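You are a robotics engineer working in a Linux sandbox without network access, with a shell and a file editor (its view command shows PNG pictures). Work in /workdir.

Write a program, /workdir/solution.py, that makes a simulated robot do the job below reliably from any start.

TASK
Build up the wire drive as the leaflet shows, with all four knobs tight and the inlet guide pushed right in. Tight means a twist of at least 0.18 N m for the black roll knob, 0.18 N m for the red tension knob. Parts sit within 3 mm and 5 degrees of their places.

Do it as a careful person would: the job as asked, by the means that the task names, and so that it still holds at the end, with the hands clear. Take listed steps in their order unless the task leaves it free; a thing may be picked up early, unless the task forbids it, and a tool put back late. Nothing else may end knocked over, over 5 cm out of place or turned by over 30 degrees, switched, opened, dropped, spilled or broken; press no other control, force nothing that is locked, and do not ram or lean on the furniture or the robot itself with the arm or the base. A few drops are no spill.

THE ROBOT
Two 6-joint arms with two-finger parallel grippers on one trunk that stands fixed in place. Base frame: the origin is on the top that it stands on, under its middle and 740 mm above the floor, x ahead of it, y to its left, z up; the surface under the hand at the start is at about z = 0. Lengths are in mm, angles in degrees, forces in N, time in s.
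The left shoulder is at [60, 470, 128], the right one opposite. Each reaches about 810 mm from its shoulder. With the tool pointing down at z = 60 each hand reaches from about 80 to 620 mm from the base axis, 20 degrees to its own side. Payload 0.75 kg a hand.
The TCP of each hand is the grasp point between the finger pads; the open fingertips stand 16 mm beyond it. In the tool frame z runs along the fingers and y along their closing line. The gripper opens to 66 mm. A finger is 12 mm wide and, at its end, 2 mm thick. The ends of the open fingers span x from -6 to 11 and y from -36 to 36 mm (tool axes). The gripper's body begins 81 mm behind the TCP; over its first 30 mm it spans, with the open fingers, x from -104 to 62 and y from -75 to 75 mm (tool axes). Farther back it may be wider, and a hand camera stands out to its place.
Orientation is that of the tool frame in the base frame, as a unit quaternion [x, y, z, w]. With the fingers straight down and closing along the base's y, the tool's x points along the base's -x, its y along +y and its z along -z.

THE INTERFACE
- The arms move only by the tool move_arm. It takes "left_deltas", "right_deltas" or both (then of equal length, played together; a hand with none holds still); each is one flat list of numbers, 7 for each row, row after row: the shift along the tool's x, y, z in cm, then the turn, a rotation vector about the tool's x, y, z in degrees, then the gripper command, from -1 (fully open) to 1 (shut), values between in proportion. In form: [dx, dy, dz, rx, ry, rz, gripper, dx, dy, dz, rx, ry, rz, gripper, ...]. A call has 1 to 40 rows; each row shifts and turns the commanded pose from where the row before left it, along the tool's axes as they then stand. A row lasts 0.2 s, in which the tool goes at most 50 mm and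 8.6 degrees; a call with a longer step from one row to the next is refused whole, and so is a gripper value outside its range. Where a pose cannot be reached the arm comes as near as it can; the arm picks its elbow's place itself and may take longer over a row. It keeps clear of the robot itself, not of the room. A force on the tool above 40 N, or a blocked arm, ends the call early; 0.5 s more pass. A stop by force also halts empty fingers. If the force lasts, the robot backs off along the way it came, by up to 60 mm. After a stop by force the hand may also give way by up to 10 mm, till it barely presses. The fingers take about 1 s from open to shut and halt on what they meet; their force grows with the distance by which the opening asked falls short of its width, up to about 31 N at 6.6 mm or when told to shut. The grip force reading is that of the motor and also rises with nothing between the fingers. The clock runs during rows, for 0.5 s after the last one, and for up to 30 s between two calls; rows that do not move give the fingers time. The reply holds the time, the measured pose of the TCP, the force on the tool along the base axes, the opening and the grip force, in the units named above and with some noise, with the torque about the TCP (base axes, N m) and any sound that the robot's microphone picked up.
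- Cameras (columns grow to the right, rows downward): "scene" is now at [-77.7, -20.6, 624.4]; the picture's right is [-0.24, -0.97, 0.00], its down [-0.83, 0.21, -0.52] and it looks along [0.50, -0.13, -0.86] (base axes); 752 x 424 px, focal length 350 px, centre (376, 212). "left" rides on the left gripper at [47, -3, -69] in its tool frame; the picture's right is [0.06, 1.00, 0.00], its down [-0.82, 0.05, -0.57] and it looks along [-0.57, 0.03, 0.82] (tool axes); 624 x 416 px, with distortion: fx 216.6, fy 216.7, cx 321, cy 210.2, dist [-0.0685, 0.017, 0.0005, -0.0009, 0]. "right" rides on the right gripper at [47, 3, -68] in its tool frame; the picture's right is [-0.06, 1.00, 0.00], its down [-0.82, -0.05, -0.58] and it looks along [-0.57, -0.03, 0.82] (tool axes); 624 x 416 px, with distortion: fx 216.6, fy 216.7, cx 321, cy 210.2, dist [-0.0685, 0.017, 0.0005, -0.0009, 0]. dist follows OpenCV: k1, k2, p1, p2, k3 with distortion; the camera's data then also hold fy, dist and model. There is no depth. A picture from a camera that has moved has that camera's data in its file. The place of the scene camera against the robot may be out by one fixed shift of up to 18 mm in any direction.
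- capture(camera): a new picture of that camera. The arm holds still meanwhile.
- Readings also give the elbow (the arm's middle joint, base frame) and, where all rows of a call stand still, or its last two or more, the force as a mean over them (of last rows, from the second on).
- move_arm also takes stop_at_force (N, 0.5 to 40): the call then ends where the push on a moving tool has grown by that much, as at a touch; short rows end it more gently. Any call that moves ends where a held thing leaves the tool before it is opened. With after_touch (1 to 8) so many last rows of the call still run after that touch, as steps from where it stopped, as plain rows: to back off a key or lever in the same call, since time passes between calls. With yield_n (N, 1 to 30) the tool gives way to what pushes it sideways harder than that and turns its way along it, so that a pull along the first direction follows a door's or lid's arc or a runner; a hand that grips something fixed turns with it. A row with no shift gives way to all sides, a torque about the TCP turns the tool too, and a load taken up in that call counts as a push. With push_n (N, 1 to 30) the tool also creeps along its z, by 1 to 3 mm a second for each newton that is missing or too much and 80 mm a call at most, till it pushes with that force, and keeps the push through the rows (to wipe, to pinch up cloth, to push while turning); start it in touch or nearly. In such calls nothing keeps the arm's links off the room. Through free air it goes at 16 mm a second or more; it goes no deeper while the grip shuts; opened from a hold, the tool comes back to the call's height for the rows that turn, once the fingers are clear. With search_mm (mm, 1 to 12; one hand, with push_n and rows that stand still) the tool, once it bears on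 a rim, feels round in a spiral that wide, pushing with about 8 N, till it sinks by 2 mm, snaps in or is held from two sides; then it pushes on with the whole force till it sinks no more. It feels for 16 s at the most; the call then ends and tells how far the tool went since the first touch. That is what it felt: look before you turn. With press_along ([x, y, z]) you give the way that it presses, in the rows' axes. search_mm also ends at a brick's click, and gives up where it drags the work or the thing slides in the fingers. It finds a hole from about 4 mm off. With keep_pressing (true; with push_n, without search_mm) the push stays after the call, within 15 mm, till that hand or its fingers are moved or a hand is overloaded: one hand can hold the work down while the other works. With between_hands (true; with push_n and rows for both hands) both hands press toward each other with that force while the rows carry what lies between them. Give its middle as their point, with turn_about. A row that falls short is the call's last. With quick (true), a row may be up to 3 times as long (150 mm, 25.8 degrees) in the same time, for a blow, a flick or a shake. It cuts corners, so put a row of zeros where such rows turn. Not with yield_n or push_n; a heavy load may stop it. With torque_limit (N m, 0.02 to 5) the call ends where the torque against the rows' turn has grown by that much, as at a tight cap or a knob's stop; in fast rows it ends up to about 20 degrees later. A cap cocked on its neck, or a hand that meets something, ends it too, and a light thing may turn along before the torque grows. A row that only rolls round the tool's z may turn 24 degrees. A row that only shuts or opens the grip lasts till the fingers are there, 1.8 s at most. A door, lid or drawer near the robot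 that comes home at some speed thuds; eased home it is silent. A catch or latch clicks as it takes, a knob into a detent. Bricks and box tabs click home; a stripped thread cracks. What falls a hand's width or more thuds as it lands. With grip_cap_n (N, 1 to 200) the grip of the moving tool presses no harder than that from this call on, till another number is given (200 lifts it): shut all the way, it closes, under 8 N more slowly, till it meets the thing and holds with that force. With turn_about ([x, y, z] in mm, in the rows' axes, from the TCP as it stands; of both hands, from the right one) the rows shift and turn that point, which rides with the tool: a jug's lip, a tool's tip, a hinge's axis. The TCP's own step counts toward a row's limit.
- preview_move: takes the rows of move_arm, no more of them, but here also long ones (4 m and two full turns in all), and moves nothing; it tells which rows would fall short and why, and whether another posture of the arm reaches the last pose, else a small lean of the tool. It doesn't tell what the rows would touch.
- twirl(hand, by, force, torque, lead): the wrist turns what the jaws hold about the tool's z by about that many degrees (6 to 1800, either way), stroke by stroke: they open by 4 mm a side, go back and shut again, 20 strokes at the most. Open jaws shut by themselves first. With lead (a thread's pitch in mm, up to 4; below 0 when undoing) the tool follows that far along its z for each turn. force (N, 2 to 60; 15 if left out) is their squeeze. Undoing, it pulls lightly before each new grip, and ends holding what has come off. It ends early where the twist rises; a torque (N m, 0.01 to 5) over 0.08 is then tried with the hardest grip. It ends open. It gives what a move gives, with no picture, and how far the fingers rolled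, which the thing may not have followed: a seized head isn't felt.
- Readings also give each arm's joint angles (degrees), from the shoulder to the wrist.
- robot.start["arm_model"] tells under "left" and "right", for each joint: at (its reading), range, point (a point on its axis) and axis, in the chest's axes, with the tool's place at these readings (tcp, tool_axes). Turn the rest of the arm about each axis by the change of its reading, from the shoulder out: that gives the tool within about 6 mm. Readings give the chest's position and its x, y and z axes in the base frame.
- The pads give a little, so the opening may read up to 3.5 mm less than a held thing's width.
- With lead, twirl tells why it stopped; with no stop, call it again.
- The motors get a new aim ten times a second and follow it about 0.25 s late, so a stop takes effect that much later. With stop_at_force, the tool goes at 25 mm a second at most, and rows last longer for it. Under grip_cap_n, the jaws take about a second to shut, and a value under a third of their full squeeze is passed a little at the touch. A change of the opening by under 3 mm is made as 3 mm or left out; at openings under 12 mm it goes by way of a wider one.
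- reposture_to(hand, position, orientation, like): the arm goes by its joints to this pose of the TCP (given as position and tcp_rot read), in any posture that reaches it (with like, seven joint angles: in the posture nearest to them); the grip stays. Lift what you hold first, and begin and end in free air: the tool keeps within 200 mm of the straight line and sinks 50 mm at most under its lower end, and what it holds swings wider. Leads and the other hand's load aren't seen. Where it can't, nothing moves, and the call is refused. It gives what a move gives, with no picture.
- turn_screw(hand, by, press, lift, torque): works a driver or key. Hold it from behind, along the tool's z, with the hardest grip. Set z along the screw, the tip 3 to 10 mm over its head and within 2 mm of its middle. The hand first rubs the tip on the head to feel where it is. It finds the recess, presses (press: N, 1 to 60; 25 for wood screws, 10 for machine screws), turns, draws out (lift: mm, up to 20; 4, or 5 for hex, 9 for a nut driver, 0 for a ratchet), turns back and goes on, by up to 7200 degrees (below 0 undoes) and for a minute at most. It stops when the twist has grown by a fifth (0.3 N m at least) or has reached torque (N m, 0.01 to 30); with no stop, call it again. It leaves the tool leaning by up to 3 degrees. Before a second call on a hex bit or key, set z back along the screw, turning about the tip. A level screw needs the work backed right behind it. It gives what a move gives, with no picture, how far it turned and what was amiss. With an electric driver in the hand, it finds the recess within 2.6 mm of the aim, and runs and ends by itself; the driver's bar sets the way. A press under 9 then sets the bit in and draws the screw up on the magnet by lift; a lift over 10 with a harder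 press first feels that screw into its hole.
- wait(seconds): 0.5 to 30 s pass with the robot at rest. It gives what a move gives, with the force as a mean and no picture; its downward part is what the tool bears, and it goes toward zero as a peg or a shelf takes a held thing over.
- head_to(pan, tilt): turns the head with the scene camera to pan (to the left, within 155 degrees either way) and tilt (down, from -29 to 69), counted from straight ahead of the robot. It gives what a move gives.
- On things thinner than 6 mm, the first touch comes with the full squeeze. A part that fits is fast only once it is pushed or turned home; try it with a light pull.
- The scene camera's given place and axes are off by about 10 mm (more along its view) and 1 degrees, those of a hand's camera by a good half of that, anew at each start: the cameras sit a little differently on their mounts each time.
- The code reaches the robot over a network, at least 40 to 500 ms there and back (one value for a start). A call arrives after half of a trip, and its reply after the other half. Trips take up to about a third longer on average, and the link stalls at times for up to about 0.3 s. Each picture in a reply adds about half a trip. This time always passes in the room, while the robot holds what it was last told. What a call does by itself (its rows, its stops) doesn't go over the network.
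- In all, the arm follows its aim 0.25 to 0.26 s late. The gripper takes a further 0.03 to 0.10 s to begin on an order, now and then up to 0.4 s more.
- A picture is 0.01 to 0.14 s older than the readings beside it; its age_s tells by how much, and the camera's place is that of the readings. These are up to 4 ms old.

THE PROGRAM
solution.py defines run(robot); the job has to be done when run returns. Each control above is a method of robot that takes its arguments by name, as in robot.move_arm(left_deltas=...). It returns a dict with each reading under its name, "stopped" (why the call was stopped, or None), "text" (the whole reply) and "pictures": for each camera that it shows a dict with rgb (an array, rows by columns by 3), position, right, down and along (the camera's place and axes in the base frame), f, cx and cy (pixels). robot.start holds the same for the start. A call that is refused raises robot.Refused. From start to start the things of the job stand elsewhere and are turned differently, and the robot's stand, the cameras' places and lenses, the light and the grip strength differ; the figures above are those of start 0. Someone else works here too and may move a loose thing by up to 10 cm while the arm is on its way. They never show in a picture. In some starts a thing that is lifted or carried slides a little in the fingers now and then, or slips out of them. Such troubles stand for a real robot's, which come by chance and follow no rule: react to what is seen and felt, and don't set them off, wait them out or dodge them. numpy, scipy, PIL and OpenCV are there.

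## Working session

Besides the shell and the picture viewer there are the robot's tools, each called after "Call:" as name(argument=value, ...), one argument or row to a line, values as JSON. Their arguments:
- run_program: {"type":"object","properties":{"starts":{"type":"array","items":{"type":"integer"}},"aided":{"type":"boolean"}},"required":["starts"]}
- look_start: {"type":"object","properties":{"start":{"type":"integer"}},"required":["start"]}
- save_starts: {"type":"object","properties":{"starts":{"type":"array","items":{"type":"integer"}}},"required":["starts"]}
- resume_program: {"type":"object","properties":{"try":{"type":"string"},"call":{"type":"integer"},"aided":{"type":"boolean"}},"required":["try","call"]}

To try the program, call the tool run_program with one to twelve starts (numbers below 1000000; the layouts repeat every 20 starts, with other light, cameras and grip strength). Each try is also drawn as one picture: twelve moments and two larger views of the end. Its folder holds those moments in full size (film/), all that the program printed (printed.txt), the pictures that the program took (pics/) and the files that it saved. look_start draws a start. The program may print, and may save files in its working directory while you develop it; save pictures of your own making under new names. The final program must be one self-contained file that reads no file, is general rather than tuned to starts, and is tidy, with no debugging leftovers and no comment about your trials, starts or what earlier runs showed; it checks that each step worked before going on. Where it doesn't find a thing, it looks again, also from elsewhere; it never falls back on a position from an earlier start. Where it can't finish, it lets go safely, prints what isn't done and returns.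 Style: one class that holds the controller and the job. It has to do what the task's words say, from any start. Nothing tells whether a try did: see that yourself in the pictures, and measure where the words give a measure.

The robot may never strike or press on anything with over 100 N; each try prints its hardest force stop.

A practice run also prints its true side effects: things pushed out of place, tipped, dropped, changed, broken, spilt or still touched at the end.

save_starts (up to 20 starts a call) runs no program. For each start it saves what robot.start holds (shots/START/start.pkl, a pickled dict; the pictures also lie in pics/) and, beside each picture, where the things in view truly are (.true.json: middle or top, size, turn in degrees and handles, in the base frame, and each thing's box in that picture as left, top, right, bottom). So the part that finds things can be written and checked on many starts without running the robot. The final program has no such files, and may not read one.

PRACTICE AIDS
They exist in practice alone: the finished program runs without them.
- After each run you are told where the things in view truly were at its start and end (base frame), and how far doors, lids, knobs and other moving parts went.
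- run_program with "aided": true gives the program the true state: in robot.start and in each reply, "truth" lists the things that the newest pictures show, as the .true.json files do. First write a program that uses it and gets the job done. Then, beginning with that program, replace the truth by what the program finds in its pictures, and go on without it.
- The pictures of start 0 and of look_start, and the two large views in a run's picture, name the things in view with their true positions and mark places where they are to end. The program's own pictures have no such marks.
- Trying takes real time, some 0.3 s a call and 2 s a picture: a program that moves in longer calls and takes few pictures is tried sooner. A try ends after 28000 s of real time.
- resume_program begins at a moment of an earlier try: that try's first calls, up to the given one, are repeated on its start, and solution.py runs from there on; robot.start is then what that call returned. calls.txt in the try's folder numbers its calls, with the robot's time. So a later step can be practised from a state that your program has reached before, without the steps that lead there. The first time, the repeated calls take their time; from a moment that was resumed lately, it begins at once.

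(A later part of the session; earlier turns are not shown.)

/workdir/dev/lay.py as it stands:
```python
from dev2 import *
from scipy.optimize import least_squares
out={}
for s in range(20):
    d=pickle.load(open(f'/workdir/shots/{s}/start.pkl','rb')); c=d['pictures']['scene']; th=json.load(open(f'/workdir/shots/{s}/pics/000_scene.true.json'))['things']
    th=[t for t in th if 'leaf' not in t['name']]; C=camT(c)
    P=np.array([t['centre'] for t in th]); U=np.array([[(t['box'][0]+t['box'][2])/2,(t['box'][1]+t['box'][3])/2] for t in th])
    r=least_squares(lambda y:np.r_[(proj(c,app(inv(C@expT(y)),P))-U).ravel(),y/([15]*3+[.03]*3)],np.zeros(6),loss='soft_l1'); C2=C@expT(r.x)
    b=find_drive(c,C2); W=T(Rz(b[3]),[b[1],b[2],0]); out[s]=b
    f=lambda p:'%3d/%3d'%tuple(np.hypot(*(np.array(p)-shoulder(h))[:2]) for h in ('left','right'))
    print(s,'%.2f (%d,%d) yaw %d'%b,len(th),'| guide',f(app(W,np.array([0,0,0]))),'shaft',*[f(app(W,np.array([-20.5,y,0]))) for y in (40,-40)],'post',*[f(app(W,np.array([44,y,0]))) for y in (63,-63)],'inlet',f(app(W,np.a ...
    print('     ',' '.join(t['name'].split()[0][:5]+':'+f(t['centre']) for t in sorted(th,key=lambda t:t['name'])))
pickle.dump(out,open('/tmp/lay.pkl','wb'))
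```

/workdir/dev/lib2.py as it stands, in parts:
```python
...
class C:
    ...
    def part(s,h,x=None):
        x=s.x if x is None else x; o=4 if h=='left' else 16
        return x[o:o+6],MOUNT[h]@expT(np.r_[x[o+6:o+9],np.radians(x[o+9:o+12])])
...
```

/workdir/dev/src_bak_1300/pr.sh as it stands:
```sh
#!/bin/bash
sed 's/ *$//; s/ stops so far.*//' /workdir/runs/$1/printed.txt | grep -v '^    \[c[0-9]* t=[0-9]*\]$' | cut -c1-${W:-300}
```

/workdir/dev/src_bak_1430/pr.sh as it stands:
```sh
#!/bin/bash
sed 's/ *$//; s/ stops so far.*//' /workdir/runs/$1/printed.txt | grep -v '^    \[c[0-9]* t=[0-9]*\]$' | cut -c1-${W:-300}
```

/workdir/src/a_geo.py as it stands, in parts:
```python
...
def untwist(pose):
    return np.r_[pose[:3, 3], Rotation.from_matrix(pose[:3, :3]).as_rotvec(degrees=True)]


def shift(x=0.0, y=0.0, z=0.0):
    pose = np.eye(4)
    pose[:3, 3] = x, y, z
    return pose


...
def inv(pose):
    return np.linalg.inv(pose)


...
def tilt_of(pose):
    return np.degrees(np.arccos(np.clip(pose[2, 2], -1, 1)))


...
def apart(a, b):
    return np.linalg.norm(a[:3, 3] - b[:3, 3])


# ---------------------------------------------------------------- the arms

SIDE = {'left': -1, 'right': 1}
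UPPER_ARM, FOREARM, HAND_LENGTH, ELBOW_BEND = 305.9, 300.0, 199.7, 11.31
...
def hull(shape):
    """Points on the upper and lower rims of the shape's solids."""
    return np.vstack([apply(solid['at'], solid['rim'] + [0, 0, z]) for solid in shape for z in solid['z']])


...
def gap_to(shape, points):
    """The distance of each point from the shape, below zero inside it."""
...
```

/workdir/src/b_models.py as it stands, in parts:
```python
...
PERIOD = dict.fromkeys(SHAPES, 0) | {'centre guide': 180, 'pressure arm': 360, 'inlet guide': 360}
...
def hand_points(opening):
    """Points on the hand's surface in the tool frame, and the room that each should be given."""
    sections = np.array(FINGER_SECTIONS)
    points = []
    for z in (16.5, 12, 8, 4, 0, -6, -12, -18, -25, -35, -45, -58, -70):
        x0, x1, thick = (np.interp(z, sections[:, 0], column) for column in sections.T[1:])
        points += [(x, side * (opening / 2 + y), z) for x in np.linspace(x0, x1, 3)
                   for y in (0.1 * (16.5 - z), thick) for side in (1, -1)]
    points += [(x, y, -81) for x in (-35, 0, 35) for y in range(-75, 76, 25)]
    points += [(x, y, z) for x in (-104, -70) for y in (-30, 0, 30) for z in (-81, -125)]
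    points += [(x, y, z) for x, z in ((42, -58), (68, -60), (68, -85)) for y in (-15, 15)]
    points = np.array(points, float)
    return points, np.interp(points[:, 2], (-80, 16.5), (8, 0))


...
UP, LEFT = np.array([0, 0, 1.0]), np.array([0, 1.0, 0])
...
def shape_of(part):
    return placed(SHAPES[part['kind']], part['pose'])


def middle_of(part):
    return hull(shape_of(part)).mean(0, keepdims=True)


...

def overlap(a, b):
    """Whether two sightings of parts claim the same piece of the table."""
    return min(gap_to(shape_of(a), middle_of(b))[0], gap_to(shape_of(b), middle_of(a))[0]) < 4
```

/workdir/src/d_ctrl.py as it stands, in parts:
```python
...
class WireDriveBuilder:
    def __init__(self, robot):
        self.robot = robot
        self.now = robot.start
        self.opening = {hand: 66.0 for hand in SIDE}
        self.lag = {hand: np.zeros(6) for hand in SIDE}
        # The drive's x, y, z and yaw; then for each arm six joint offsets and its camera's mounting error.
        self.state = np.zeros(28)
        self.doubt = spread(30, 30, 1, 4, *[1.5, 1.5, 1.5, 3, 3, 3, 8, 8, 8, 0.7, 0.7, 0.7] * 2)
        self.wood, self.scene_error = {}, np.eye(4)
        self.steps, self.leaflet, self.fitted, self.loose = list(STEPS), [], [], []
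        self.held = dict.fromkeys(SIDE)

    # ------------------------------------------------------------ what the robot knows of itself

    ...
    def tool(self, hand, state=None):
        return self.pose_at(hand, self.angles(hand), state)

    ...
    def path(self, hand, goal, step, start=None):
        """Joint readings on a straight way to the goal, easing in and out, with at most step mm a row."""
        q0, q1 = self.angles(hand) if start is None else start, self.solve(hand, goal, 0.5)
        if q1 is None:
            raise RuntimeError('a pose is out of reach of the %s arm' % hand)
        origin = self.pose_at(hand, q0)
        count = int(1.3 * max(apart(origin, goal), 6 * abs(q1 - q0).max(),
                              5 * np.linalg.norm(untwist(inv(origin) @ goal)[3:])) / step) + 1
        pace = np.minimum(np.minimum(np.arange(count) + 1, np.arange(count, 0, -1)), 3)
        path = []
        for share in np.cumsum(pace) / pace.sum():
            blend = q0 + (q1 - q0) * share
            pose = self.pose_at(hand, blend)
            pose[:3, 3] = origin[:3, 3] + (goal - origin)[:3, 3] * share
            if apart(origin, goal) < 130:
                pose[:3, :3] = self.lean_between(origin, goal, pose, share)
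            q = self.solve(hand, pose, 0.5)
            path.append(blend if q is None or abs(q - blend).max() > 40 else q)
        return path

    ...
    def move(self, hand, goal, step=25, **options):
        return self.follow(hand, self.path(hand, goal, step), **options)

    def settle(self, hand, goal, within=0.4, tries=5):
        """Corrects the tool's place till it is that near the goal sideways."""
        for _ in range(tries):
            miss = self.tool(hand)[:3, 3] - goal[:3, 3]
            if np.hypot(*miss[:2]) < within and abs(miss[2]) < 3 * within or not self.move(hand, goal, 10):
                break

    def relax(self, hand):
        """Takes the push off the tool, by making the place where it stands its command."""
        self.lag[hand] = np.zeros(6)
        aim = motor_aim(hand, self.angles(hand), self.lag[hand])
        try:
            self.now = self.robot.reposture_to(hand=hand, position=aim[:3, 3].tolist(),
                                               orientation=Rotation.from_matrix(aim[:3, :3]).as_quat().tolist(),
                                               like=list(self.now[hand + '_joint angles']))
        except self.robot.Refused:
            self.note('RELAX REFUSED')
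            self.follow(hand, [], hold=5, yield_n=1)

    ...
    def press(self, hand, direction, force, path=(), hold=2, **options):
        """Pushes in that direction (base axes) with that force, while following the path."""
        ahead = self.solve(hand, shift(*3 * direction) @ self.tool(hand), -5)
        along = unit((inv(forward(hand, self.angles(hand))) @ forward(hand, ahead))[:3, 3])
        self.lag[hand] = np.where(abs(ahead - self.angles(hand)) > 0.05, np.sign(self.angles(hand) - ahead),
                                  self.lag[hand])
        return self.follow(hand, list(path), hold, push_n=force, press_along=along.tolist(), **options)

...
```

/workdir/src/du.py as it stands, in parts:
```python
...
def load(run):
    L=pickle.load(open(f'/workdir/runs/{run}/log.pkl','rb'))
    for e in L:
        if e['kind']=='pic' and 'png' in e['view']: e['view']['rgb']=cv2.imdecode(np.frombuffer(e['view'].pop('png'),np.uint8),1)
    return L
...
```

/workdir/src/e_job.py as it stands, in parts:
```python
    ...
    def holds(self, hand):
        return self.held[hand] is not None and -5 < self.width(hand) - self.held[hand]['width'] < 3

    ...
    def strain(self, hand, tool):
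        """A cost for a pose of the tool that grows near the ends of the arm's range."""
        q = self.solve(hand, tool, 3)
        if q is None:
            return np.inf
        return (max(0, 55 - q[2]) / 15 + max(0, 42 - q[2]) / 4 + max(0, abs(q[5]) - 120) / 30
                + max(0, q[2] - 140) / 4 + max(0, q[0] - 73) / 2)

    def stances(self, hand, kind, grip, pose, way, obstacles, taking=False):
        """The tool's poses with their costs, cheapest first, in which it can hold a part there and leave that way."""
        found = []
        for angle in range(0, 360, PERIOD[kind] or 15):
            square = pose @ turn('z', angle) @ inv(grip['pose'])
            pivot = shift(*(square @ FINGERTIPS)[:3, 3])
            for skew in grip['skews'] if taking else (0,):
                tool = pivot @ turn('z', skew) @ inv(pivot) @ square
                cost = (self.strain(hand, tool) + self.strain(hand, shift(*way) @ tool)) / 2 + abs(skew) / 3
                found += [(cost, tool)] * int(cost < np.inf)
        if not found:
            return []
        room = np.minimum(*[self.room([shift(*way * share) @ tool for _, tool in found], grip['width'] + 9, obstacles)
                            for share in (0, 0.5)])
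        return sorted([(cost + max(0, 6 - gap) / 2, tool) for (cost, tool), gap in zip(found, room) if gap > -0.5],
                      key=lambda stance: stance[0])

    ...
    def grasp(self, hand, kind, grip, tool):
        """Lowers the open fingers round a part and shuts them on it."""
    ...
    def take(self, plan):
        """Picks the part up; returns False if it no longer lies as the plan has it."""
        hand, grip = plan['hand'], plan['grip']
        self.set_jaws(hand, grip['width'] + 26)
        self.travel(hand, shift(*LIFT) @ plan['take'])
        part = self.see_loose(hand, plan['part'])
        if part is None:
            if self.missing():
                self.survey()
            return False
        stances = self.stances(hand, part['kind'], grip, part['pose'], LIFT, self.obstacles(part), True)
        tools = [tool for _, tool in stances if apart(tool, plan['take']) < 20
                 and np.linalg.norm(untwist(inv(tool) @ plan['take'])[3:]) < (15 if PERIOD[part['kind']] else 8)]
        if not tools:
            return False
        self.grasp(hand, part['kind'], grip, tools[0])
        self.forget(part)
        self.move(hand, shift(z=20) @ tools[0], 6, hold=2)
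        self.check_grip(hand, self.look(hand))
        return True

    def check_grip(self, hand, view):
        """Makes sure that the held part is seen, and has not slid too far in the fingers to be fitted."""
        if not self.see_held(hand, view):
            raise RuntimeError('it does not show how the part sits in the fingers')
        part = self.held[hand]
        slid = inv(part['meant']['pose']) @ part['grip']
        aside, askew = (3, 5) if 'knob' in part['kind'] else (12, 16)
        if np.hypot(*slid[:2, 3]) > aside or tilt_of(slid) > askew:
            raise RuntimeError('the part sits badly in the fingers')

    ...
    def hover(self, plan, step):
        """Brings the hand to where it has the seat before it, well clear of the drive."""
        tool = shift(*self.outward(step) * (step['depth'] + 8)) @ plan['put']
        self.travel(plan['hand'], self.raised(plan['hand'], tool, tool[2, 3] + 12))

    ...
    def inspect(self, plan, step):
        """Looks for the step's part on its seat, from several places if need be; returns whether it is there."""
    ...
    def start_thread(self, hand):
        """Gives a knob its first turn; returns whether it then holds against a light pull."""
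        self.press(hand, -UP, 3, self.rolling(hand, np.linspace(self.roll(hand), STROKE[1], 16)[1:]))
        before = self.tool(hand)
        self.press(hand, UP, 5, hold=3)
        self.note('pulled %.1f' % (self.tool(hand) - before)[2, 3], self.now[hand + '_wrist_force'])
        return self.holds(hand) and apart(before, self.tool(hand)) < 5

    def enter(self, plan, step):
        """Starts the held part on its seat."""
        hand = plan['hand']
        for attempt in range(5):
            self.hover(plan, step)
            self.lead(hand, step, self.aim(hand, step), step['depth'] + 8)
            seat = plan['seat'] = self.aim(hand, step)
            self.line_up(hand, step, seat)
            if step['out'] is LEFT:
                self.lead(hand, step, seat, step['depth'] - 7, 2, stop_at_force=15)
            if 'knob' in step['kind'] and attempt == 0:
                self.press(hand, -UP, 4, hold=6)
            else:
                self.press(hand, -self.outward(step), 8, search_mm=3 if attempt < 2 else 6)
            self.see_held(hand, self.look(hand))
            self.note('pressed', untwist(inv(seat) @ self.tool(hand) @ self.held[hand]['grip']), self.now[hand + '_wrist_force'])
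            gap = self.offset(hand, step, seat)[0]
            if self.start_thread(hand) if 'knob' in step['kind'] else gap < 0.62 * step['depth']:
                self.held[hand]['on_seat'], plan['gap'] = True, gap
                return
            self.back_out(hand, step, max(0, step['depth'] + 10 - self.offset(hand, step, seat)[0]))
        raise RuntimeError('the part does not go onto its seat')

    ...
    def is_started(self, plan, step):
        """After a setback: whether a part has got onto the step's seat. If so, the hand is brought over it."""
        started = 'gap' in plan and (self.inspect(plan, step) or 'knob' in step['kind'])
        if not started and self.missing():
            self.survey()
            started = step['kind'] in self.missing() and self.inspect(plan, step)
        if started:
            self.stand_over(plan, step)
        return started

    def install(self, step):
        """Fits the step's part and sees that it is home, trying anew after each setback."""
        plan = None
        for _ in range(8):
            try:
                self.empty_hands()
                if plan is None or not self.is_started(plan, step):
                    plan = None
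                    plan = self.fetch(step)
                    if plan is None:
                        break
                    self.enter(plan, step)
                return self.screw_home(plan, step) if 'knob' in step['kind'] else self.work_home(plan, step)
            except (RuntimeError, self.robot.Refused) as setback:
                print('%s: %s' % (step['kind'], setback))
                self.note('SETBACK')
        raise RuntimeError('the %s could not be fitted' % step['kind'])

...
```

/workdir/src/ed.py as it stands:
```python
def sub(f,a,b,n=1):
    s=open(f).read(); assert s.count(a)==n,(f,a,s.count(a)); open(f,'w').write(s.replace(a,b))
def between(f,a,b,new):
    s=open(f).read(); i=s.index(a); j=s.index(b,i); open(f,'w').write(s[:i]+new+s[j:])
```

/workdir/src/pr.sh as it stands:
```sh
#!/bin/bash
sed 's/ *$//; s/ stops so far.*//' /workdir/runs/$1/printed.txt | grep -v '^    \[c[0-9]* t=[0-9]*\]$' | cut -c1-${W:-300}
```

```bash
cd /workdir/src; cat c_vision.py; cat lay.py; cat du.py
```

```text
# ---------------------------------------------------------------- pictures


def project(view, points):
    """Pixels of points given in the camera's frame."""
    depth = np.maximum(points[..., 2], 1)
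    x, y = np.clip(points[..., 0] / depth, -2.2, 2.2), np.clip(points[..., 1] / depth, -2.2, 2.2)
    k1, k2, p1, p2, _ = view.get('dist', np.zeros(5))
    r = x * x + y * y
    bulge = 1 + k1 * r + k2 * r * r
    u = x * bulge + 2 * p1 * x * y + p2 * (r + 2 * x * x)
    v = y * bulge + p1 * (r + 2 * y * y) + 2 * p2 * x * y
    return np.stack([view['f'] * u + view['cx'], view.get('fy', view['f']) * v + view['cy']], -1)


def lookup(image, pixels, outside=0):
    """The image's values at the nearest pixels."""
    u, v = np.round(pixels[..., 0]).astype(int), np.round(pixels[..., 1]).astype(int)
    inside = (u >= 3) & (u < image.shape[1] - 3) & (v >= 3) & (v < image.shape[0] - 3)
    values = image[v * inside, u * inside]
    values[~inside] = outside
    return values


def finger_mask(view, mount, width):
    """True where the fingers may fill the picture of their hand's camera."""
    mask = np.zeros(view['rgb'].shape[:2], np.uint8)
    corners = np.array(FINGER_OUTLINE) + [0, width / 2, 0]
    outline = np.linspace(corners, np.roll(corners, -1, 0), 6, axis=1).reshape(-1, 3)
    for sign in (1, -1):
        pixels = project(view, apply(inv(mount), outline * [1, sign, 1]))
        cv2.fillPoly(mask, [np.round(pixels).astype(np.int32)], 1)
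    return cv2.dilate(mask, cv2.getStructuringElement(cv2.MORPH_ELLIPSE, (7, 7))) > 0


def finger_edges(width):
    rows = [marks_along(a, b, out, out, step=1.5, trim=0) for a, b, out in FINGER_EDGES]
    rows = np.vstack(rows)[:, :10]
    rows[:, 1] += width / 2
    rows[:, 9] = 1
    return np.vstack([rows, rows * [1, -1, 1, 1, -1, 1, 1, -1, 1, 1]])


def edge_channels(rgb):
    image = cv2.GaussianBlur(rgb.astype(np.float32), (0, 0), 0.6)
    r, g, b = image.transpose(2, 0, 1)
    return np.dstack([image.mean(2), 1.5 * (r - b), 1.5 * (g - (r + b) / 2)])


def visible_edges(view, shape, pose, screens=()):
    """The shape's edges that the view can show; pose takes the shape to the camera's frame."""
    eye = inv(pose)[:3, 3]
    rows = np.vstack([solid_edges(solid, eye) for solid in shape])
    points = apply(pose, rows[:, :3])
    rows = rows[(points[:, 2] > 20) & lookup(view['free'], project(view, points))]
    for solid in shape:
        rows = rows[ray_entry(solid, eye, rows[:, :3], -solid['slack']) >= 1]
    for solid in screens:
        rows = rows[ray_entry(solid, eye, rows[:, :3], 1.5) >= 1]
    return rows


def find_edges(image, pixels, normals, reach, falling):
    """Offsets along the normals to the best edge within reach, and its strength (0 for none)."""
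    steps = np.arange(-reach - 1.5, reach + 1.6, 0.5)
    profile = 0
    for aside in (-1, 0, 1):
        start = pixels + aside * normals[:, ::-1] * [-1, 1]
        grid = (start[:, None] + normals[:, None] * steps[:, None]).astype(np.float32)
        samples = cv2.remap(image, grid, None, cv2.INTER_CUBIC, borderMode=cv2.BORDER_REPLICATE)
        profile = profile + samples.reshape(len(pixels), len(steps), -1) / 3
    slope = (profile[:, :-3] - profile[:, 3:]) / 1.5
    slope = np.maximum(slope[..., 0], 0) if falling else np.linalg.norm(slope, axis=2)
    places = steps[2:-3] + 0.25
    left, middle, right = slope[:, :-2], slope[:, 1:-1], slope[:, 2:]
    peak = (middle > left) & (middle >= right) & (middle > 4)
    score = peak * middle ** 0.7 * np.exp(-0.5 * (places / (0.6 * reach)) ** 2)
    best = np.arange(len(pixels)), score.argmax(1)
    fine = 0.25 * (left - right)[best] / np.minimum((left - 2 * middle + right)[best], -1e-6)
    return (places[best[1]] + fine) * peak[best], middle[best] * peak[best]


def fit_edges(view, edges_at, prior, covariance, coarse=(), fine=(4, 2.5, 2, 2), likeness=None, start=None):
    """Moves a shape from its prior pose (camera frame) till its edges lie on those of the picture.

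    The coarse passes look for the outline only, where the likeness image falls. Returns the pose, its
    covariance and the share of the edges that the picture bears out.
    """
    pose = prior if start is None else start
    stiffness = np.linalg.inv(covariance)
    information, share = stiffness, 0.0
    for number, reach in enumerate((*coarse, *fine)):
        rough = number < len(coarse)
        rows = edges_at(pose)
        if rough:
            rows = rows[rows[:, 6:9].any(1)]
        if len(rows) < 8:
            return prior, covariance, 0.0
        points = rows[:, :3]
        pixels = project(view, apply(pose, points))
        along = unit(project(view, apply(pose, points + 0.1 * rows[:, 3:6])) - pixels)
        normals = along[:, ::-1] * [-1, 1]
        outward = project(view, apply(pose, points + 0.1 * rows[:, 6:9])) - pixels
        normals[(normals * outward).sum(1) < 0] *= -1
        offsets, strength = find_edges(likeness if rough else view['edges'], pixels, normals, reach, rough)
        found = pixels + normals * offsets[:, None]
        for step in range(5):
            errors = [((project(view, apply(pose @ twist(d), points)) - found) * normals).sum(1)
                      for d in np.eye(7, 6, -1) * 0.01]
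            error, slopes = errors[0], (np.array(errors[1:]) - errors[0]).T / 0.01
            scale = max(0.6, 0.5 * reach / (step + 1))
            weights = rows[:, 9] * np.minimum(strength / 12, 1) / (1.5 * scale * (1 + (error / scale) ** 2)) ** 2
            information = slopes.T @ (slopes * weights[:, None]) + stiffness
            pull = slopes.T @ (weights * error) + stiffness @ untwist(inv(prior) @ pose)
            pose = pose @ twist(-np.linalg.solve(information, pull))
        share = np.average((strength > 0) & (abs(error) < 0.8), weights=rows[:, 9])
    return pose, np.linalg.inv(information), share


# Warmth, greenness and lightness of each material against the table's wood: the means, then the spreads.
# Walls look warmer and darker than tops, because the table lights them.
MATERIALS = {'wood': (0, 0, -0.1, 0.1, 0.035, 0.5), 'white': (-0.47, -0.04, 0.52, 0.14, 0.06, 0.2),
             'light': (-0.5, -0.03, 0.12, 0.14, 0.06, 0.3), 'steel': (-0.48, -0.04, -0.12, 0.15, 0.06, 0.42),
             'black': (-0.42, -0.04, -1.05, 0.17, 0.06, 0.28), 'blue': (-1.4, -0.1, -0.45, 0.29, 0.08, 0.45),
             'red': (0.78, -0.55, -0.5, 0.3, 0.13, 0.4), 'brass': (0.2, 0.14, -0.3, 0.17, 0.055, 0.45)}
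MATERIALS.update({name + ' wall': np.add(values, (0.16, 0.02, -0.3, 0.02, 0, 0.04))
                  for name, values in MATERIALS.items() if name != 'wood'})


def tones(rgb):
    r, g, b = np.log(cv2.GaussianBlur(rgb.astype(np.float32), (0, 0), 0.7) + 6).transpose(2, 0, 1)
    return np.dstack([r - b, g - (r + b) / 2, (r + g + b) / 3])


def level_grid(step, height=0):
    """Points of a level plane over the table, in rows along y."""
    return np.mgrid[-60:760:step, -570:570:step, height:height + 1].transpose(1, 2, 3, 0)[:, :, 0]


def seen_at(view, image, points):
    return lookup(image, project(view, apply(inv(view['pose']), points)))


def wood_tone(view):
    """The colour of the table in this picture."""
    points = level_grid(6)[25:90, 40:-40]
    seen = seen_at(view, tones(view['rgb']), points)[seen_at(view, view['free'], points)]
    return np.median(seen[abs(seen[:, 0] - np.percentile(seen[:, 0], 75)) < 0.15], axis=0)


def likenesses(rgb, wood):
    """For each material, an image (0 to 1) of how much more each pixel is like it than like the wood."""
    tone = (tones(rgb) - wood).astype(np.float32)
    odds = {name: np.exp(-0.5 * np.square((tone - np.float32(m[:3])) / np.float32(m[3:])).sum(2))
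            for name, m in MATERIALS.items()}
    return {name: odd / (odd + (name != 'wood') * odds['wood'] + 0.05) for name, odd in odds.items()}


def find_patch(view, material, height, inner, outer):
    """The pose of a level rectangle of that material with wood round it, and how well it matches."""
    grid = level_grid(2, height)
    votes = seen_at(view, (view['like'][material] - view['like']['wood']) * view['free'], grid)
    votes = cv2.copyMakeBorder(votes, *[120] * 4, cv2.BORDER_CONSTANT)
    best = np.eye(4), 0.0
    for yaw in range(-30, 31, 2):
        pattern = np.zeros((241, 241), np.float32)
        for (x0, x1, y), value in ((outer, -1), (inner, 1)):
            corners = apply(turn('z', yaw), [(x0, -y, 0), (x1, -y, 0), (x1, y, 0), (x0, y, 0)])
            cv2.fillPoly(pattern, [np.round(120 + corners[:, 1::-1] / 2).astype(np.int32)], value)
        _, score, _, (j, i) = cv2.minMaxLoc(cv2.matchTemplate(votes, pattern, cv2.TM_CCORR) / abs(pattern).sum())
        if score > best[1]:
            best = shift(*grid[i, j, :2]) @ turn('z', yaw), score
    return best


def find_drive(view):
    return find_patch(view, 'steel', 50, (-65, 70, 100), (-85, 90, 120))


def find_leaflet(view):
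    return find_patch(view, 'white wall', 0, (0, 30, 215), (-25, 20, 235))


def covered(view, shape):
    """True where the shape lies in the picture, with a little to spare."""
    rows, columns = view['free'].shape
    pixels = np.mgrid[1.5:columns:4, 1.5:rows:4].T
    matrix = np.array([[view['f'], 0, view['cx']], [0, view.get('fy', view['f']), view['cy']], [0, 0, 1]])
    rays = cv2.undistortPoints(pixels.reshape(-1, 1, 2), matrix, np.array(view.get('dist', np.zeros(5)), float))
    points = apply(view['pose'], np.c_[rays[:, 0], np.ones(len(rays))] * 1000)
    hit = np.any([ray_entry(solid, view['pose'][:3, 3], points, 3) < 1 for solid in shape], axis=0)
    return cv2.resize(np.float32(hit).reshape(pixels.shape[:2]), (columns, rows)) > 0.3


def template(shape, eye):
    """Points on the shape as the eye sees it, by material; those listed as wood lie just round it."""
    corners = hull(shape)
    centre = (corners.min(0) + corners.max(0)) / 2
    size = np.linalg.norm(corners - centre, axis=1).max() + 8
    aims = centre + np.mgrid[-1:1:30j, -1:1:30j].reshape(2, -1).T @ np.linalg.svd([centre - eye])[2][1:] * size
    depths = np.array([[ray_entry(solid, eye, aims, grow) for solid in shape] for grow in (0, 1.5, 6)])
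    inner, near, outer = depths.min(1)
    points = eye + (aims - eye) * np.minimum(np.where(np.isinf(inner), outer, inner), 9)[:, None]
    groups = [('wood', np.isfinite(outer) & np.isinf(near))]
    for solid, depth in zip(shape, depths[0]):
        hit = np.isfinite(depth) & (depth == inner)
        for x, y, radius in solid['holes']:
            hit &= np.hypot(*(apply(inv(solid['at']), points)[:, :2] - (x, y)).T) > radius + 1
        top = points[:, 2] > hull([solid])[:, 2].max() - 1.5
        groups += [(solid['colour'], hit & top), (solid['colour'] + ' wall', hit & ~top)]
    return [(material, points[chosen]) for material, chosen in groups if chosen.any()]


def match(view, shape, moves):
    """How well (0 to 1) the colours bear out the shape after each of those shifts."""
    back = inv(view['pose'])
    found, seen, counts = np.zeros((3, 2, len(moves)))
    for material, points in template(shape, view['pose'][:3, 3]):
        pixels = project(view, apply(back, points + moves[:, None]))
        clear, ring = lookup(view['clear'], pixels), int(material == 'wood')
        found[ring] += (lookup(view['like'][material], pixels) * clear).sum(1)
        seen[ring] += clear.sum(1)
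        counts[ring] += len(points)
    return np.prod((found + 0.6 * (counts - seen)) / np.maximum(counts, 1), axis=0) * (seen[0] > 0.45 * counts[0])


def best_match(view, kind, pose, reach, turns):
    """The pose near the given one, shifted along the table and turned, that best matches the colours."""
    score = 0.0
    for size, angles in ((reach, turns), (4.5, (0, -10, 10)), (1.5, (0, -4, 4))):
        moves = np.mgrid[-1:1:7j, -1:1:7j, 0:1].reshape(3, -1).T * size
        centre = shift(*hull(placed(SHAPES[kind], pose)).mean(0))
        poses = [centre @ turn('z', angle) @ inv(centre) @ pose for angle in angles[:len(turns)]]
        scores = np.array([match(view, placed(SHAPES[kind], p), moves) for p in poses])
        i, j = np.unravel_index(scores.argmax(), scores.shape)
        pose, score = shift(*moves[j]) @ poses[i], scores[i, j]
        if score < 0.25:
            break
    return pose, score


def find_parts(view, kinds):
    """The kind, pose and score of each part of those kinds that stands on the table in this picture."""
    found, eye = [], view['pose'][:3, 3]
    for kind in kinds:
        corners = hull(SHAPES[kind])
        centre = corners.mean(0)
        grid = level_grid(3, centre[2])
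        like = sum(view['like'][colour] for colour in {solid['colour'] for solid in SHAPES[kind]})
        like = seen_at(view, np.minimum(like, 1) * view['clear'], grid)
        size = np.sqrt(np.prod(np.ptp(corners, axis=0)[:2])) / 3
        blobs = cv2.GaussianBlur(like, (0, 0), 0.3 * size) - cv2.GaussianBlur(like, (0, 0), 0.9 * size)
        peaks = (blobs == cv2.dilate(blobs, np.ones((9, 9)))) & (blobs > 0.18)
        for x, y, _ in grid[peaks & (np.linalg.norm(grid - eye, axis=2) < 2.5 * eye[2])]:
            for first in range(0, PERIOD[kind] or 1, 180):
                turns = range(first, min(first + 180, PERIOD[kind]), 20) or [0]
                found.append((kind, *best_match(view, kind, shift(x - centre[0], y - centre[1]), 12, turns)))
    return [part for part in found if part[2] > 0.4]


from du import *
import time
class R: start={}
class B(WireDriveBuilder):
    def allowed(s,h,st): return st[0][1] if st else None
def layout(s):
    b=B(R); v,_=shot(s,'scene'); v['like']=likenesses(v['rgb'],wood_tone(v)); D=find_drive(v)[0]; b.state[:4]=D[0,3]+2,D[1,3],0,0; b.leaflet=placed(LEAFLET,find_leaflet(v)[0]); b.sc=find_drive(v)[1],find_leaflet(v)[1]
    for c in ('scene','left','right'):
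        for k in (s,s+20,s+40):
            for t in json.load(open(f'/workdir/shots/{k}/pics/000_{c}.true.json'))['things']:
                if t['name'] in KIND:
                    p=dict(kind=truepose(t)[0],pose=truepose(t)[1],score=.8)
                    if not any(overlap(p,o) for o in b.loose): b.loose.append(p)
    return b
if __name__=='__main__':
  for s in ([int(x) for x in sys.argv[1:]] or range(20)):
    b=layout(s); out=[]; t0=time.time(); n=len(b.loose)
    for st in STEPS:
        o=''
        for k in range(5):
            p=b.choose(st)
            if p is None: o+='NONE'; break
            o+=('['+p['part']['kind']+']' if p['part']['kind']!=st['kind'] else '')+'%s%.0f'%(p['hand'][0],p['cost'])+('/%.0f'%tilt_of(p['take']@DOWN) if tilt_of(p['take']@DOWN)>20 else '')+('*' if p['grip']['width'] in (29.8,46.8) else ''); b.forget(p['part'])
            if not p.get('staging'): break
            o+='>'; b.loose.append(dict(p['part'],pose=p['put']@p['grip']['pose']))
        out.append(o); b.fitted+=placed(SHAPES[st['kind']],st['seat']); b.steps.pop(0)
    print(s,b.state[:2].round(),np.round(b.sc,2),n,' '.join(out),'%.0fs'%(time.time()-t0),[(p['kind'],p['pose'][:2,3].round()) for p in b.loose],flush=True)
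import sys,pickle,json,glob; sys.path.insert(0,'/workdir/src'); sys.path.append('/workdir/dev')
exec(''.join(open('/workdir/src/'+f).read() for f in ('a_geo.py','b_models.py','c_vision.py','d_ctrl.py','e_job.py')))
from mont import mont
np.set_printoptions(precision=2, suppress=True, linewidth=200, legacy='1.25')
def load(run):
    L=pickle.load(open(f'/workdir/runs/{run}/log.pkl','rb'))
    for e in L:
        if e['kind']=='pic' and 'png' in e['view']: e['view']['rgb']=cv2.imdecode(np.frombuffer(e['view'].pop('png'),np.uint8),1)
    return L
def picd(run): return {e['no']:e for e in load(run) if e['kind']=='pic'}
def show(run,nos,cols=3,w=624,crop=None):
    P=picd(run); ims=[]
    for n in nos:
        im=bgr(P[n]); im=im if P[n]['h']=='scene' else im[::-1,::-1]
        if crop and P[n]['h']!='scene': im=im[crop[1]:crop[3],crop[0]:crop[2]]
        h=int(w*(crop[3]-crop[1])/(crop[2]-crop[0])) if crop else w*2//3
        im=cv2.resize((255*(im/255.)**.8).astype(np.uint8),(w,h),interpolation=cv2.INTER_CUBIC); cv2.putText(im,'#%d'%n,(4,20),0,.7,(0,255,255),2); ims.append(im)
    while len(ims)%cols: ims.append(ims[0]*0)
    cv2.imwrite('/workdir/v/a.png',np.vstack([np.hstack(ims[i:i+cols]) for i in range(0,len(ims),cols)]))
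def builder(run,label):
    import zlib
    e=[e for e in load(run) if e['kind']=='snap' and e['label']==label][-1]
    class R: start=e['r']
    b=WireDriveBuilder(R); b.__dict__.update(pickle.loads(zlib.decompress(e['data']))); return b
def pics(run,tag=None): return [e for e in load(run) if e['kind']=='pic' and (tag is None or e.get('tag')==tag)]
def bgr(e): return np.ascontiguousarray((e['view'] if 'view' in e else e)['rgb'][...,::-1])
def rd(r,h):
    M=shift(*r[h+'_position']); M[:3,:3]=Rotation.from_quat(r[h+'_tcp_rot']).as_matrix(); return M
def mkview(e):
    v=dict(e['view']); v['edges']=edge_channels(v['rgb']); h=e['h']
    v['free']=~finger_mask(v,e['mount'],e['r'][h+'_width']) if h in SIDE else np.ones(v['rgb'].shape[:2],bool); return v
def draw(v,items,centre=None,half=60,sc=3.5,gam=.7):
    im=cv2.resize((255*(v['rgb'][...,::-1]/255.)**gam).astype(np.uint8),None,fx=sc,fy=sc,interpolation=cv2.INTER_CUBIC)
    for pts,col in items:
        for p in project(v,pts): cv2.circle(im,tuple(np.round(((p+.5)*sc-.5)*16).astype(int)),18,col,-1,cv2.LINE_AA,4)
    if centre is not None:
        u=project(v,centre); im=cv2.getRectSubPix(im,(int(2*half*sc),)*2,tuple(map(float,u*sc)))
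    return np.ascontiguousarray(im[::-1,::-1])
def joint(build,par,free,views,Ms,priors,S,schedule,prior=2.0):
    """refine model parameters and poses; the edges' motion per parameter is found by nearest marks"""
    from scipy.spatial import cKDTree
    par=dict(par); p0=dict(par); Si=np.linalg.inv(S)
    for rng in schedule:
        shape=build(par); n=len(free); N=n+6*len(Ms); obs=[]
        alt=[build(dict(par,**{k:par[k]+0.004})) for k in free]
        for v,M in zip(views,Ms):
            rows=visible_edges(v,shape,M); eye=inv(M)[:3,3]; P=rows[:,:3]; dX=[]
            for a in alt:
                Q=np.vstack([solid_edges(s,eye) for s in a])[:,:3]; d,i=cKDTree(Q).query(P); dX.append((Q[i]-P)/0.004*(d<0.02)[:,None])
            px=project(v,apply(M,P)); al=unit(project(v,apply(M,P+.1*rows[:,3:6]))-px); nr=al[:,::-1]*[-1,1]
            off,g=find_edges(v['edges'],px,nr,rng,False); obs.append((P,np.array(dX),px+nr*off[:,None],nr,rows[:,9]*np.minimum(g/12,1)))
        dp=np.zeros(n)
        for it in range(4):
            H=np.zeros((N,N)); g=np.zeros(N); R=[]
            for j,(v,(P,dX,uv,nr,w0)) in enumerate(zip(views,obs)):
                M=Ms[j]; X=P+np.tensordot(dp,dX,1); f=lambda M,X:((project(v,apply(M,X))-uv)*nr).sum(1); r=f(M,X); R.append(r[w0>0])
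                J=np.array([(f(M,X+.01*d)-r)/.01 for d in dX]+[(f(M@twist(d),X)-r)/.01 for d in np.eye(6)*.01]).T
                s=max(.5,rng*.45); w=w0/(1+(r/s)**2)/(1.5*s)**2; ix=np.r_[np.arange(n),n+6*j+np.arange(6)]
                H[np.ix_(ix,ix)]+=J.T@(J*w[:,None]); g[ix]+=J.T@(w*r); ix=ix[n:]; H[np.ix_(ix,ix)]+=Si; g[ix]+=Si@untwist(inv(priors[j])@M)
            H[np.arange(n),np.arange(n)]+=1/prior**2; g[:n]+=(dp+[par[k]-p0[k] for k in free])/prior**2
            d=-np.linalg.solve(H,g); dp+=d[:n]
            for j in range(len(Ms)): Ms[j]=Ms[j]@twist(d[n+6*j:n+6*j+6])
        for k,x in zip(free,dp): par[k]+=x
    R=np.concatenate(R); print('inl',(np.abs(R)<0.7).mean().round(3),'med',np.median(np.abs(R)).round(3),{k:round(float(v),2) for k,v in par.items()})
    return par,Ms
KIND={'centre guide':('centre guide',90,(0,0)),'drive gear':('gear',0,(0,0)),'blue feed roll':('feed roll',0,(0,0)),'black roll knob':('black knob',0,(0,0)),'red tension knob':('red knob',0,(0,0)),'pressure arm':('pressure arm',90,(15,0)),'inlet guide':('inlet guide',-90,(0,5.5))}
def truepose(t): k,y,o=KIND[t['name']]; return k,shift(*t['centre'][:2])@turn('z',t['yaw']+y)@shift(*o)
def rays(v,px):
    K=np.array([[v['f'],0,v['cx']],[0,v.get('fy',v['f']),v['cy']],[0,0,1]]); u=cv2.undistortPoints(np.asarray(px,float)[:,None],K,np.array(v.get('dist',np.zeros(5)),float))[:,0]; return np.c_[u,np.ones(len(u))]
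def shot(s,cam):
    from scipy.optimize import least_squares
    d=pickle.load(open(f'/workdir/shots/{s}/start.pkl','rb')); v=dict(d['pictures'][cam]); C=shift(*v['position']); C[:3,:3]=Rotation.from_matrix(np.transpose([v['right'],v['down'],v['along']])).as_matrix()
    th=[t for t in json.load(open(f'/workdir/shots/{s}/pics/000_{cam}.true.json'))['things'] if t['name'] in KIND and 'box' in t]; H,W=v['rgb'].shape[:2]
    th=[t for t in th if t['box'][0]>3 and t['box'][1]>3 and t['box'][2]<W-3 and t['box'][3]<H-3]; v['nominal']=C
    if len(th)<4: return None,None
    pts=[np.vstack([apply(truepose(t)[1]@so['at'],so['marks'][:,:3]) for so in SHAPES[truepose(t)[0]]]) for t in th]
    def res(y):
        A=inv(C@twist(y)); r=[]
        for t,p in zip(th,pts): u=project(v,apply(A,p)); r+=list((u.min(0)+u.max(0))/2-(np.add(t['box'][:2],t['box'][2:])/2-.5))
        return np.r_[r,y/([15]*3+[3]*3)]
    r=least_squares(res,np.zeros(6),loss='soft_l1'); v['pose']=C@twist(r.x); v['edges']=edge_channels(v['rgb'])
    v['free']=np.ones((H,W),bool) if cam=='scene' else ~finger_mask(v,CAMERA_MOUNT[cam]@shift(z=5),62); v['res']=np.median(abs(r.fun[:-6]))
    return v,th
def trace(run,a,b,hand):
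    L=load(run); st=None
    for e in L:
        if e['kind']=='pic':
            st=e['state']
            if a<=locals().get('n',0)<=b: print('   pic',e['no'])
        if 'n' in e: n=e['n']
        if 'n' in e and a<=n<=b and 'r' in e:
            class R: start=e['r']
            B=WireDriveBuilder(R); B.state=st; T=inv(B.drive())@B.tool(hand); k=e['args']; d=np.reshape(k.get(hand+'_deltas',[0]*7),(-1,7))
            print(n,'rows',len(d),'sum',d[:,:6].sum(0)*[10,10,10,1,1,1],{x:y for x,y in k.items() if 'deltas' not in x and x!='press_along'},'->',T[:3,3],'tilt %.1f roll %.0f'%(tilt_of(T@DOWN),B.roll(hand)),'w',e['r'][hand+'_width'],'F',e['r'][hand+'_wrist_force'],(e['r']['stopped'] or '')[11:70])
def scatter(series,xl,yl,title='',size=(310,250)):
    im=np.full((size[1],size[0],3),255,np.uint8); f=lambda x,y:(int((x-xl[0])/(xl[1]-xl[0])*size[0]),int((yl[1]-y)/(yl[1]-yl[0])*size[1]))
    cv2.line(im,f(xl[0],0),f(xl[1],0),(190,)*3); cv2.line(im,f(0,yl[0]),f(0,yl[1]),(190,)*3)
    for (X,Y),c in zip(series,[(0,0,255),(255,0,0),(0,150,0),(0,0,0),(200,0,200)]):
        for x,y in zip(X,Y): cv2.circle(im,f(np.clip(x,-1e4,1e4),np.clip(y,-1e4,1e4)),1,c,-1)
    cv2.putText(im,'%s x%.2g..%.2g y%.2g..%.2g'%(title,*xl,*yl),(3,12),0,.4,(0,0,0)); cv2.rectangle(im,(0,0),(size[0]-1,size[1]-1),(0,0,0)); return im
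def grid(ims,cols): cv2.imwrite('/workdir/v/a.png',np.vstack([np.hstack(ims[i:i+cols]) for i in range(0,len(ims),cols)]))
def jac(h,q):
    T=forward(h,q); J=[]
    for d in np.eye(6)*1e-3:
        U=forward(h,q+d); J.append(np.r_[(U-T)[:3,3]/1000, Rotation.from_matrix(U[:3,:3]@T[:3,:3].T).as_rotvec()]/np.radians(1e-3))
    return np.array(J)
def tr(run,p0,p1,hand=None):
    L=load(run); n=[i for i,e in enumerate(L) if e['kind']=='pic' and e['no'] in (p0,p1)]; hand=hand or L[n[0]]['h']
    a=[e['n'] for e in L[n[0]:n[1]] if 'n' in e]; trace(run,a[0],a[-1],hand)
```

```bash
cd /workdir/src; cp -r /workdir/src /workdir/dev/src_bak_1510; cat > /tmp/f.py <<'E'
from du import *
import glob,os
F=[]
for r in sorted(glob.glob('/workdir/runs/021*')):
    L=load(os.path.basename(r)); f=[]
    for i,e in enumerate(L):
        if e['kind']=='move_arm' and not any(k in e['args'] for k in ('push_n','torque_limit')):
            h='left' if 'left_deltas' in e['args'] else 'right'
            if e['r'][h+'_grasp_force']<3: f.append(np.linalg.norm(e['r'][h+'_wrist_force']))
    print(r[-12:],len(f),np.percentile(f,[50,90,99,100]))
E
PYTHONPATH=$PYTHONPATH:/workdir/src python /tmp/f.py 2>&1 | tail -14; ls /workdir/runs | tail -14
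```

```text
021_start122 151 [ 7.24 28.36 35.92 36.93]
021_start123 261 [ 3.67 10.25 15.25 16.46]
021_start124 277 [ 3.35  8.12 12.96 14.39]
021_start126 305 [ 3.43  8.1  12.25 13.76]
021_start127 292 [ 3.85  8.93 12.39 13.38]
021_start128 333 [ 3.59  9.   11.72 12.35]
021_start129 308 [ 3.55  9.51 14.   14.85]
021_start131 405 [ 3.88  9.46 11.62 13.57]
021_start132 284 [ 3.64  9.74 12.32 13.76]
021_start136 297 [ 3.72  9.63 12.   14.54]
021_start137 307 [ 3.18  8.14 12.9  15.27]
021_start138 287 [ 3.64  8.88 12.94 13.85]
019_start119
020_start105
021_start122
021_start123
021_start124
021_start126
021_start127
021_start128
021_start129
021_start131
021_start132
021_start136
021_start137
021_start138
```

```bash
cd /workdir/src; cat > /tmp/p.py <<'E'
import sys; sys.path.insert(0,'/workdir/src')
from ed import *
sub('b_models.py',"""    points += [(x, y, -81) for x in (-35, 0, 35) for y in range(-75, 76, 25)]
""","""    points += [(x, y, -81) for x in range(-36, 63, 14) for y in range(-75, 76, 15)]
""")
sub('b_models.py',"""    points += [(x, y, z) for x in (-104, -70) for y in (-30, 0, 30) for z in (-81, -125)]
    points += [(x, y, z) for x, z in ((42, -58), (68, -60), (68, -85)) for y in (-15, 15)]
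""","""    points += [(x, y, -81) for x in range(-104, -40, 17) for y in range(-30, 31, 15)]
    points += [(-104, y, -125) for y in (-30, 0, 30)]
    points += [(x, y, z) for x, z in ((42, -58), (55, -59), (68, -60), (68, -85)) for y in (-15, 0, 15)]
""")
between('b_models.py','def overlap(a, b):','XXXX' if 0 else '    return min(gap_to(shape_of(a)','''def overlap(a, b):
    """Whether two sightings of parts claim the same piece of the table."""
    def reaches_into(part, other):
        inner = [(corners + corners.mean(0)) / 2 for corners in (hull([solid]) for solid in shape_of(part))]
        return gap_to(shape_of(other), middle_of(part))[0] < 4 or gap_to(shape_of(other), np.vstack(inner)).min() < 0
''')
sub('b_models.py',"""    return min(gap_to(shape_of(a), middle_of(b))[0], gap_to(shape_of(b), middle_of(a))[0]) < 4
""","""    return apart(a['pose'], b['pose']) < 90 and (reaches_into(a, b) or reaches_into(b, a))
""")
sub('a_geo.py',"""    return np.linalg.norm(a[:3, 3] - b[:3, 3])
""","""    return np.linalg.norm(a[:3, 3] - b[:3, 3])


def askew(a, b):
    return np.degrees(np.arccos(np.clip(((a[:3, :3] * b[:3, :3]).sum() - 1) / 2, -1, 1)))
""")
sub('d_ctrl.py',"""        count = int(1.3 * max(apart(origin, goal), 6 * abs(q1 - q0).max(),
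                              5 * np.linalg.norm(untwist(inv(origin) @ goal)[3:])) / step) + 1
""","""        count = int(1.3 * max(apart(origin, goal), 6 * abs(q1 - q0).max(), 5 * askew(origin, goal)) / step) + 1
""")
sub('e_job.py',"""                 and np.linalg.norm(untwist(inv(tool) @ plan['take'])[3:]) < (15 if PERIOD[part['kind']] else 8)]
""","""                 and askew(tool, plan['take']) < (15 if PERIOD[part['kind']] else 8)]
""")
sub('e_job.py',"""        aside, askew = (3, 5) if 'knob' in part['kind'] else (12, 16)
        if np.hypot(*slid[:2, 3]) > aside or tilt_of(slid) > askew:
""","""        aside, lean = (3, 5) if 'knob' in part['kind'] else (12, 16)
        if np.hypot(*slid[:2, 3]) > aside or tilt_of(slid) > lean:
""")
between('d_ctrl.py','    def settle(','    def relax(','''    def settle(self, hand, goal, within, tries):
        """Corrects the tool's place till it is that near the goal sideways, unless something bars the way."""
        for _ in range(tries):
            miss = self.tool(hand)[:3, 3] - goal[:3, 3]
            near = np.hypot(*miss[:2]) < within and abs(miss[2]) < 3 * within
            if near or np.linalg.norm(self.now[hand + '_wrist_force']) > 20 or not self.move(hand, goal, 10):
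                break

''')
sub('d_ctrl.py',"""        self.held = dict.fromkeys(SIDE)
""","""        self.held = dict.fromkeys(SIDE)
        self.tried = []  # The poses of the tools in which the present step has been tried.
""")
sub('e_job.py',"""                cost = (self.strain(hand, tool) + self.strain(hand, shift(*way) @ tool)) / 2 + abs(skew) / 3
""","""                cost = (self.strain(hand, tool) + self.strain(hand, shift(*way) @ tool)) / 2 + abs(skew) / 3
                cost += sum(apart(tool, other) < 25 and askew(tool, other) < 20 for other in self.tried) ** 2
""")
sub('e_job.py',"""        self.grasp(hand, part['kind'], grip, tools[0])
""","""        self.tried.append(tools[0])
        self.grasp(hand, part['kind'], grip, tools[0])
""")
sub('e_job.py',"""        hand = plan['hand']
        for attempt in range(5):
            self.hover(plan, step)
""","""        hand = plan['hand']
        self.tried.append(plan['put'])
        for attempt in range(5):
            self.hover(plan, step)
""")
sub('e_job.py',"""        plan = None
        for _ in range(8):
""","""        plan, self.tried = None, []
        for _ in range(10):
""")
sub('e_job.py',"""        self.press(hand, UP, 5, hold=3)
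""","""        self.press(hand, UP, 5, hold=6)
""")
sub('e_job.py',"""        return self.holds(hand) and apart(before, self.tool(hand)) < 5
""","""        return self.holds(hand) and (self.tool(hand) - before)[2, 3] < 3
""")
sub('e_job.py',"""        started = 'gap' in plan and (self.inspect(plan, step) or 'knob' in step['kind'])
""","""        started = 'gap' in plan and self.inspect(plan, step)
""")
E
python /tmp/p.py; ./mk.sh e6.py; W=200 ./pr.sh 021_start131 | grep -n -B3 -A12 "pulled 2.9" | head -70
```

```text
250-  #118 lined [ 0.3   0.22 14.81 -0.08 -0.12  0.14] 0.4
251-  #119 held red knob share 0.62 [-0.32 -0.03  0.18 -0.11 -0.08  0.  ] w 25.2
252-  #119 pressed [-2.7  -0.68  9.7  -0.31  0.82  0.22] [4.4, 4.4, 11.2]
253:  #119 pulled 2.9 [-3.9, -5.3, -1.3]
254-  #120 seated 7.8 share 0.19
255-  #120 at grasp [ 0.56 -0.47  0.57 -0.02  0.21 -0.21]
256-red knob: the fingers did not get hold of the part
257-  #120 SETBACK
258-  #121 seated -1.2 share 0.13
259-  #122 seated 3.9 share 0.14
260-  #123 seated -0.4 share 0.12
261-  #124 seated -1.1 share 0.17
262-  #125 seated 6.1 share 0.19
263-  #126 seated 7.5 share 0.10
264-  #126 at grasp [0.22 0.11 0.18 0.12 0.12 0.31]
265-red knob: the fingers did not get hold of the part
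```

```bash
cd /workdir/src; for r in /workdir/runs/021*; do W=200 ./pr.sh $(basename $r) | grep "lined" ; done | awk '{gsub(/[\[\]]/,""); print $5}' | sort -n | awk '{a[NR]=$1} END{for(i=0;i<=20;i++) printf "%s ", a[int(1+i*(NR-1)/20)]; print ""}'; W=200 ./pr.sh 021_start124 | grep -E "STEP|lined|pressed" | head -70
```

```text
-1.14 0.11 8.35 9.95 10.48 10.71 11.14 11.51 12.18 12.77 13.05 13.72 14.42 16.54 31. 32.27 32.86 33.34 33.76 34.53 37.82 
  #22 == STEP centre guide [ 0.  0. 50.] t=128
  #26 lined [-1.96 -0.14 12.95  0.33  0.4   0.16] 2.0
  #26 lined [-0.59  1.05 14.28  0.49 -0.08  0.07] 1.2
  #26 lined [ 0.18  0.97 12.96  0.01  0.23  0.22] 1.0
  #27 pressed [ 0.26 -0.34  1.23  0.53  0.46  0.36] [4.0, -5.1, 6.3]
  #28 == STEP gear [-20.5  40.   52. ] t=194
  #32 lined [-0.6  -0.12 32.87 -0.07  0.21  0.51] 0.6
  #33 pressed [-0.62 -0.02  1.1   0.02  0.42  3.11] [-2.4, -0.7, 11.9]
  #34 == STEP gear [-20.5 -40.   52. ] t=260
  #38 lined [ 0.39  0.54 33.76  0.08 -0.11 -0.03] 0.6
  #39 pressed [-0.63 -0.07  3.35 -0.06  0.19 -0.4 ] [1.0, 0.1, -2.4]
  #41 == STEP feed roll [-20.5  40.   63. ] t=310
  #45 lined [ 1.3  -1.53 16.54 -0.51 -0.26 -0.07] 2.0
  #45 lined [-0.21  0.18 15.52 -0.03  0.02  0.12] 0.3
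  #46 pressed [ 0.4  -0.53  2.83 -0.1   6.98 -0.17] [-1.5, 2.4, 1.2]
  #49 == STEP feed roll [-20.5 -40.   63. ] t=366
  #53 lined [-0.1  -0.63 13.64 -0.12 -0.15  0.3 ] 0.6
  #54 pressed [ 0.34 -0.16 -0.5  -0.29  0.22  0.7 ] [-0.8, -0.6, -0.7]
  #55 == STEP black knob [-20.5  40.   75. ] t=412
  #59 lined [-1.55 -0.59 11.14 -0.08  0.37  0.01] 1.6
  #59 lined [-1.23  1.68 10.96  0.28  0.38 -0.1 ] 2.1
  #59 lined [ 0.46 -0.36 10.13 -0.04  0.12  0.16] 0.6
  #60 pressed [-0.41 -0.01  8.   -0.03  0.26  0.16] [1.1, -1.4, 3.4]
  #66 == STEP black knob [-20.5 -40.   75. ] t=562
  #70 lined [-0.74 -1.24 10.89 -0.05  0.1   0.01] 1.4
  #70 lined [ 0.48 -0.76 10.39  0.06  0.07  0.04] 0.9
  #70 lined [ 0.4  -1.13 10.38 -0.22 -0.09  0.01] 1.2
  #70 lined [-0.05 -0.2   9.78 -0.14 -0.24  0.04] 0.2
  #71 pressed [-0.33 -0.19  8.02 -0.19 -0.12  0.15] [-0.7, -1.3, 5.0]
  #78 == STEP pressure arm [44. 40. 50.] t=730
  #82 lined [-0.15 -0.76 32.65 -0.23  0.24 -0.17] 0.8
  #83 pressed [-0.18 -0.54  0.72  0.55 -0.6   0.29] [1.6, 3.4, 3.2]
  #84 == STEP pressure arm [ 44. -40.  50.] t=796
  #89 lined [ 0.98  0.85 32.91  0.28 -0.13  0.36] 1.3
  #89 lined [ 0.41  0.12 31.86 -0.05  0.02 -0.12] 0.4
  #90 pressed [-0.1   1.1   0.38 -0.18 -0.6  -0.14] [-0.7, -0.3, 10.9]
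  #91 == STEP red knob [44. 63. 72.] t=869
  #95 lined [ 0.39 -0.07  7.62 -0.23 -0.51  0.12] 0.4
  #96 pressed [ 0.29 -0.21  7.57 -0.58 -0.39  0.26] [-0.9, 0.4, 3.2]
  #102 == STEP red knob [ 44. -63.  72.] t=1016
  #110 lined [ 0.71  0.03  9.67  0.17 -0.08 -0.35] 0.7
  #111 pressed [ 0.21  0.07  7.32 -0.09 -0.02 -0.32] [-0.9, -1.4, 2.8]
  #117 == STEP inlet guide [ 0. 98. 61.] t=1196
  #121 lined [ 0.62 31.53 -0.23 -0.18  0.07  0.29] 0.8
  #122 pressed [-0.04  0.43  0.42  0.34  1.55 -0.06] [-1.6, 12.5, 6.1]
```

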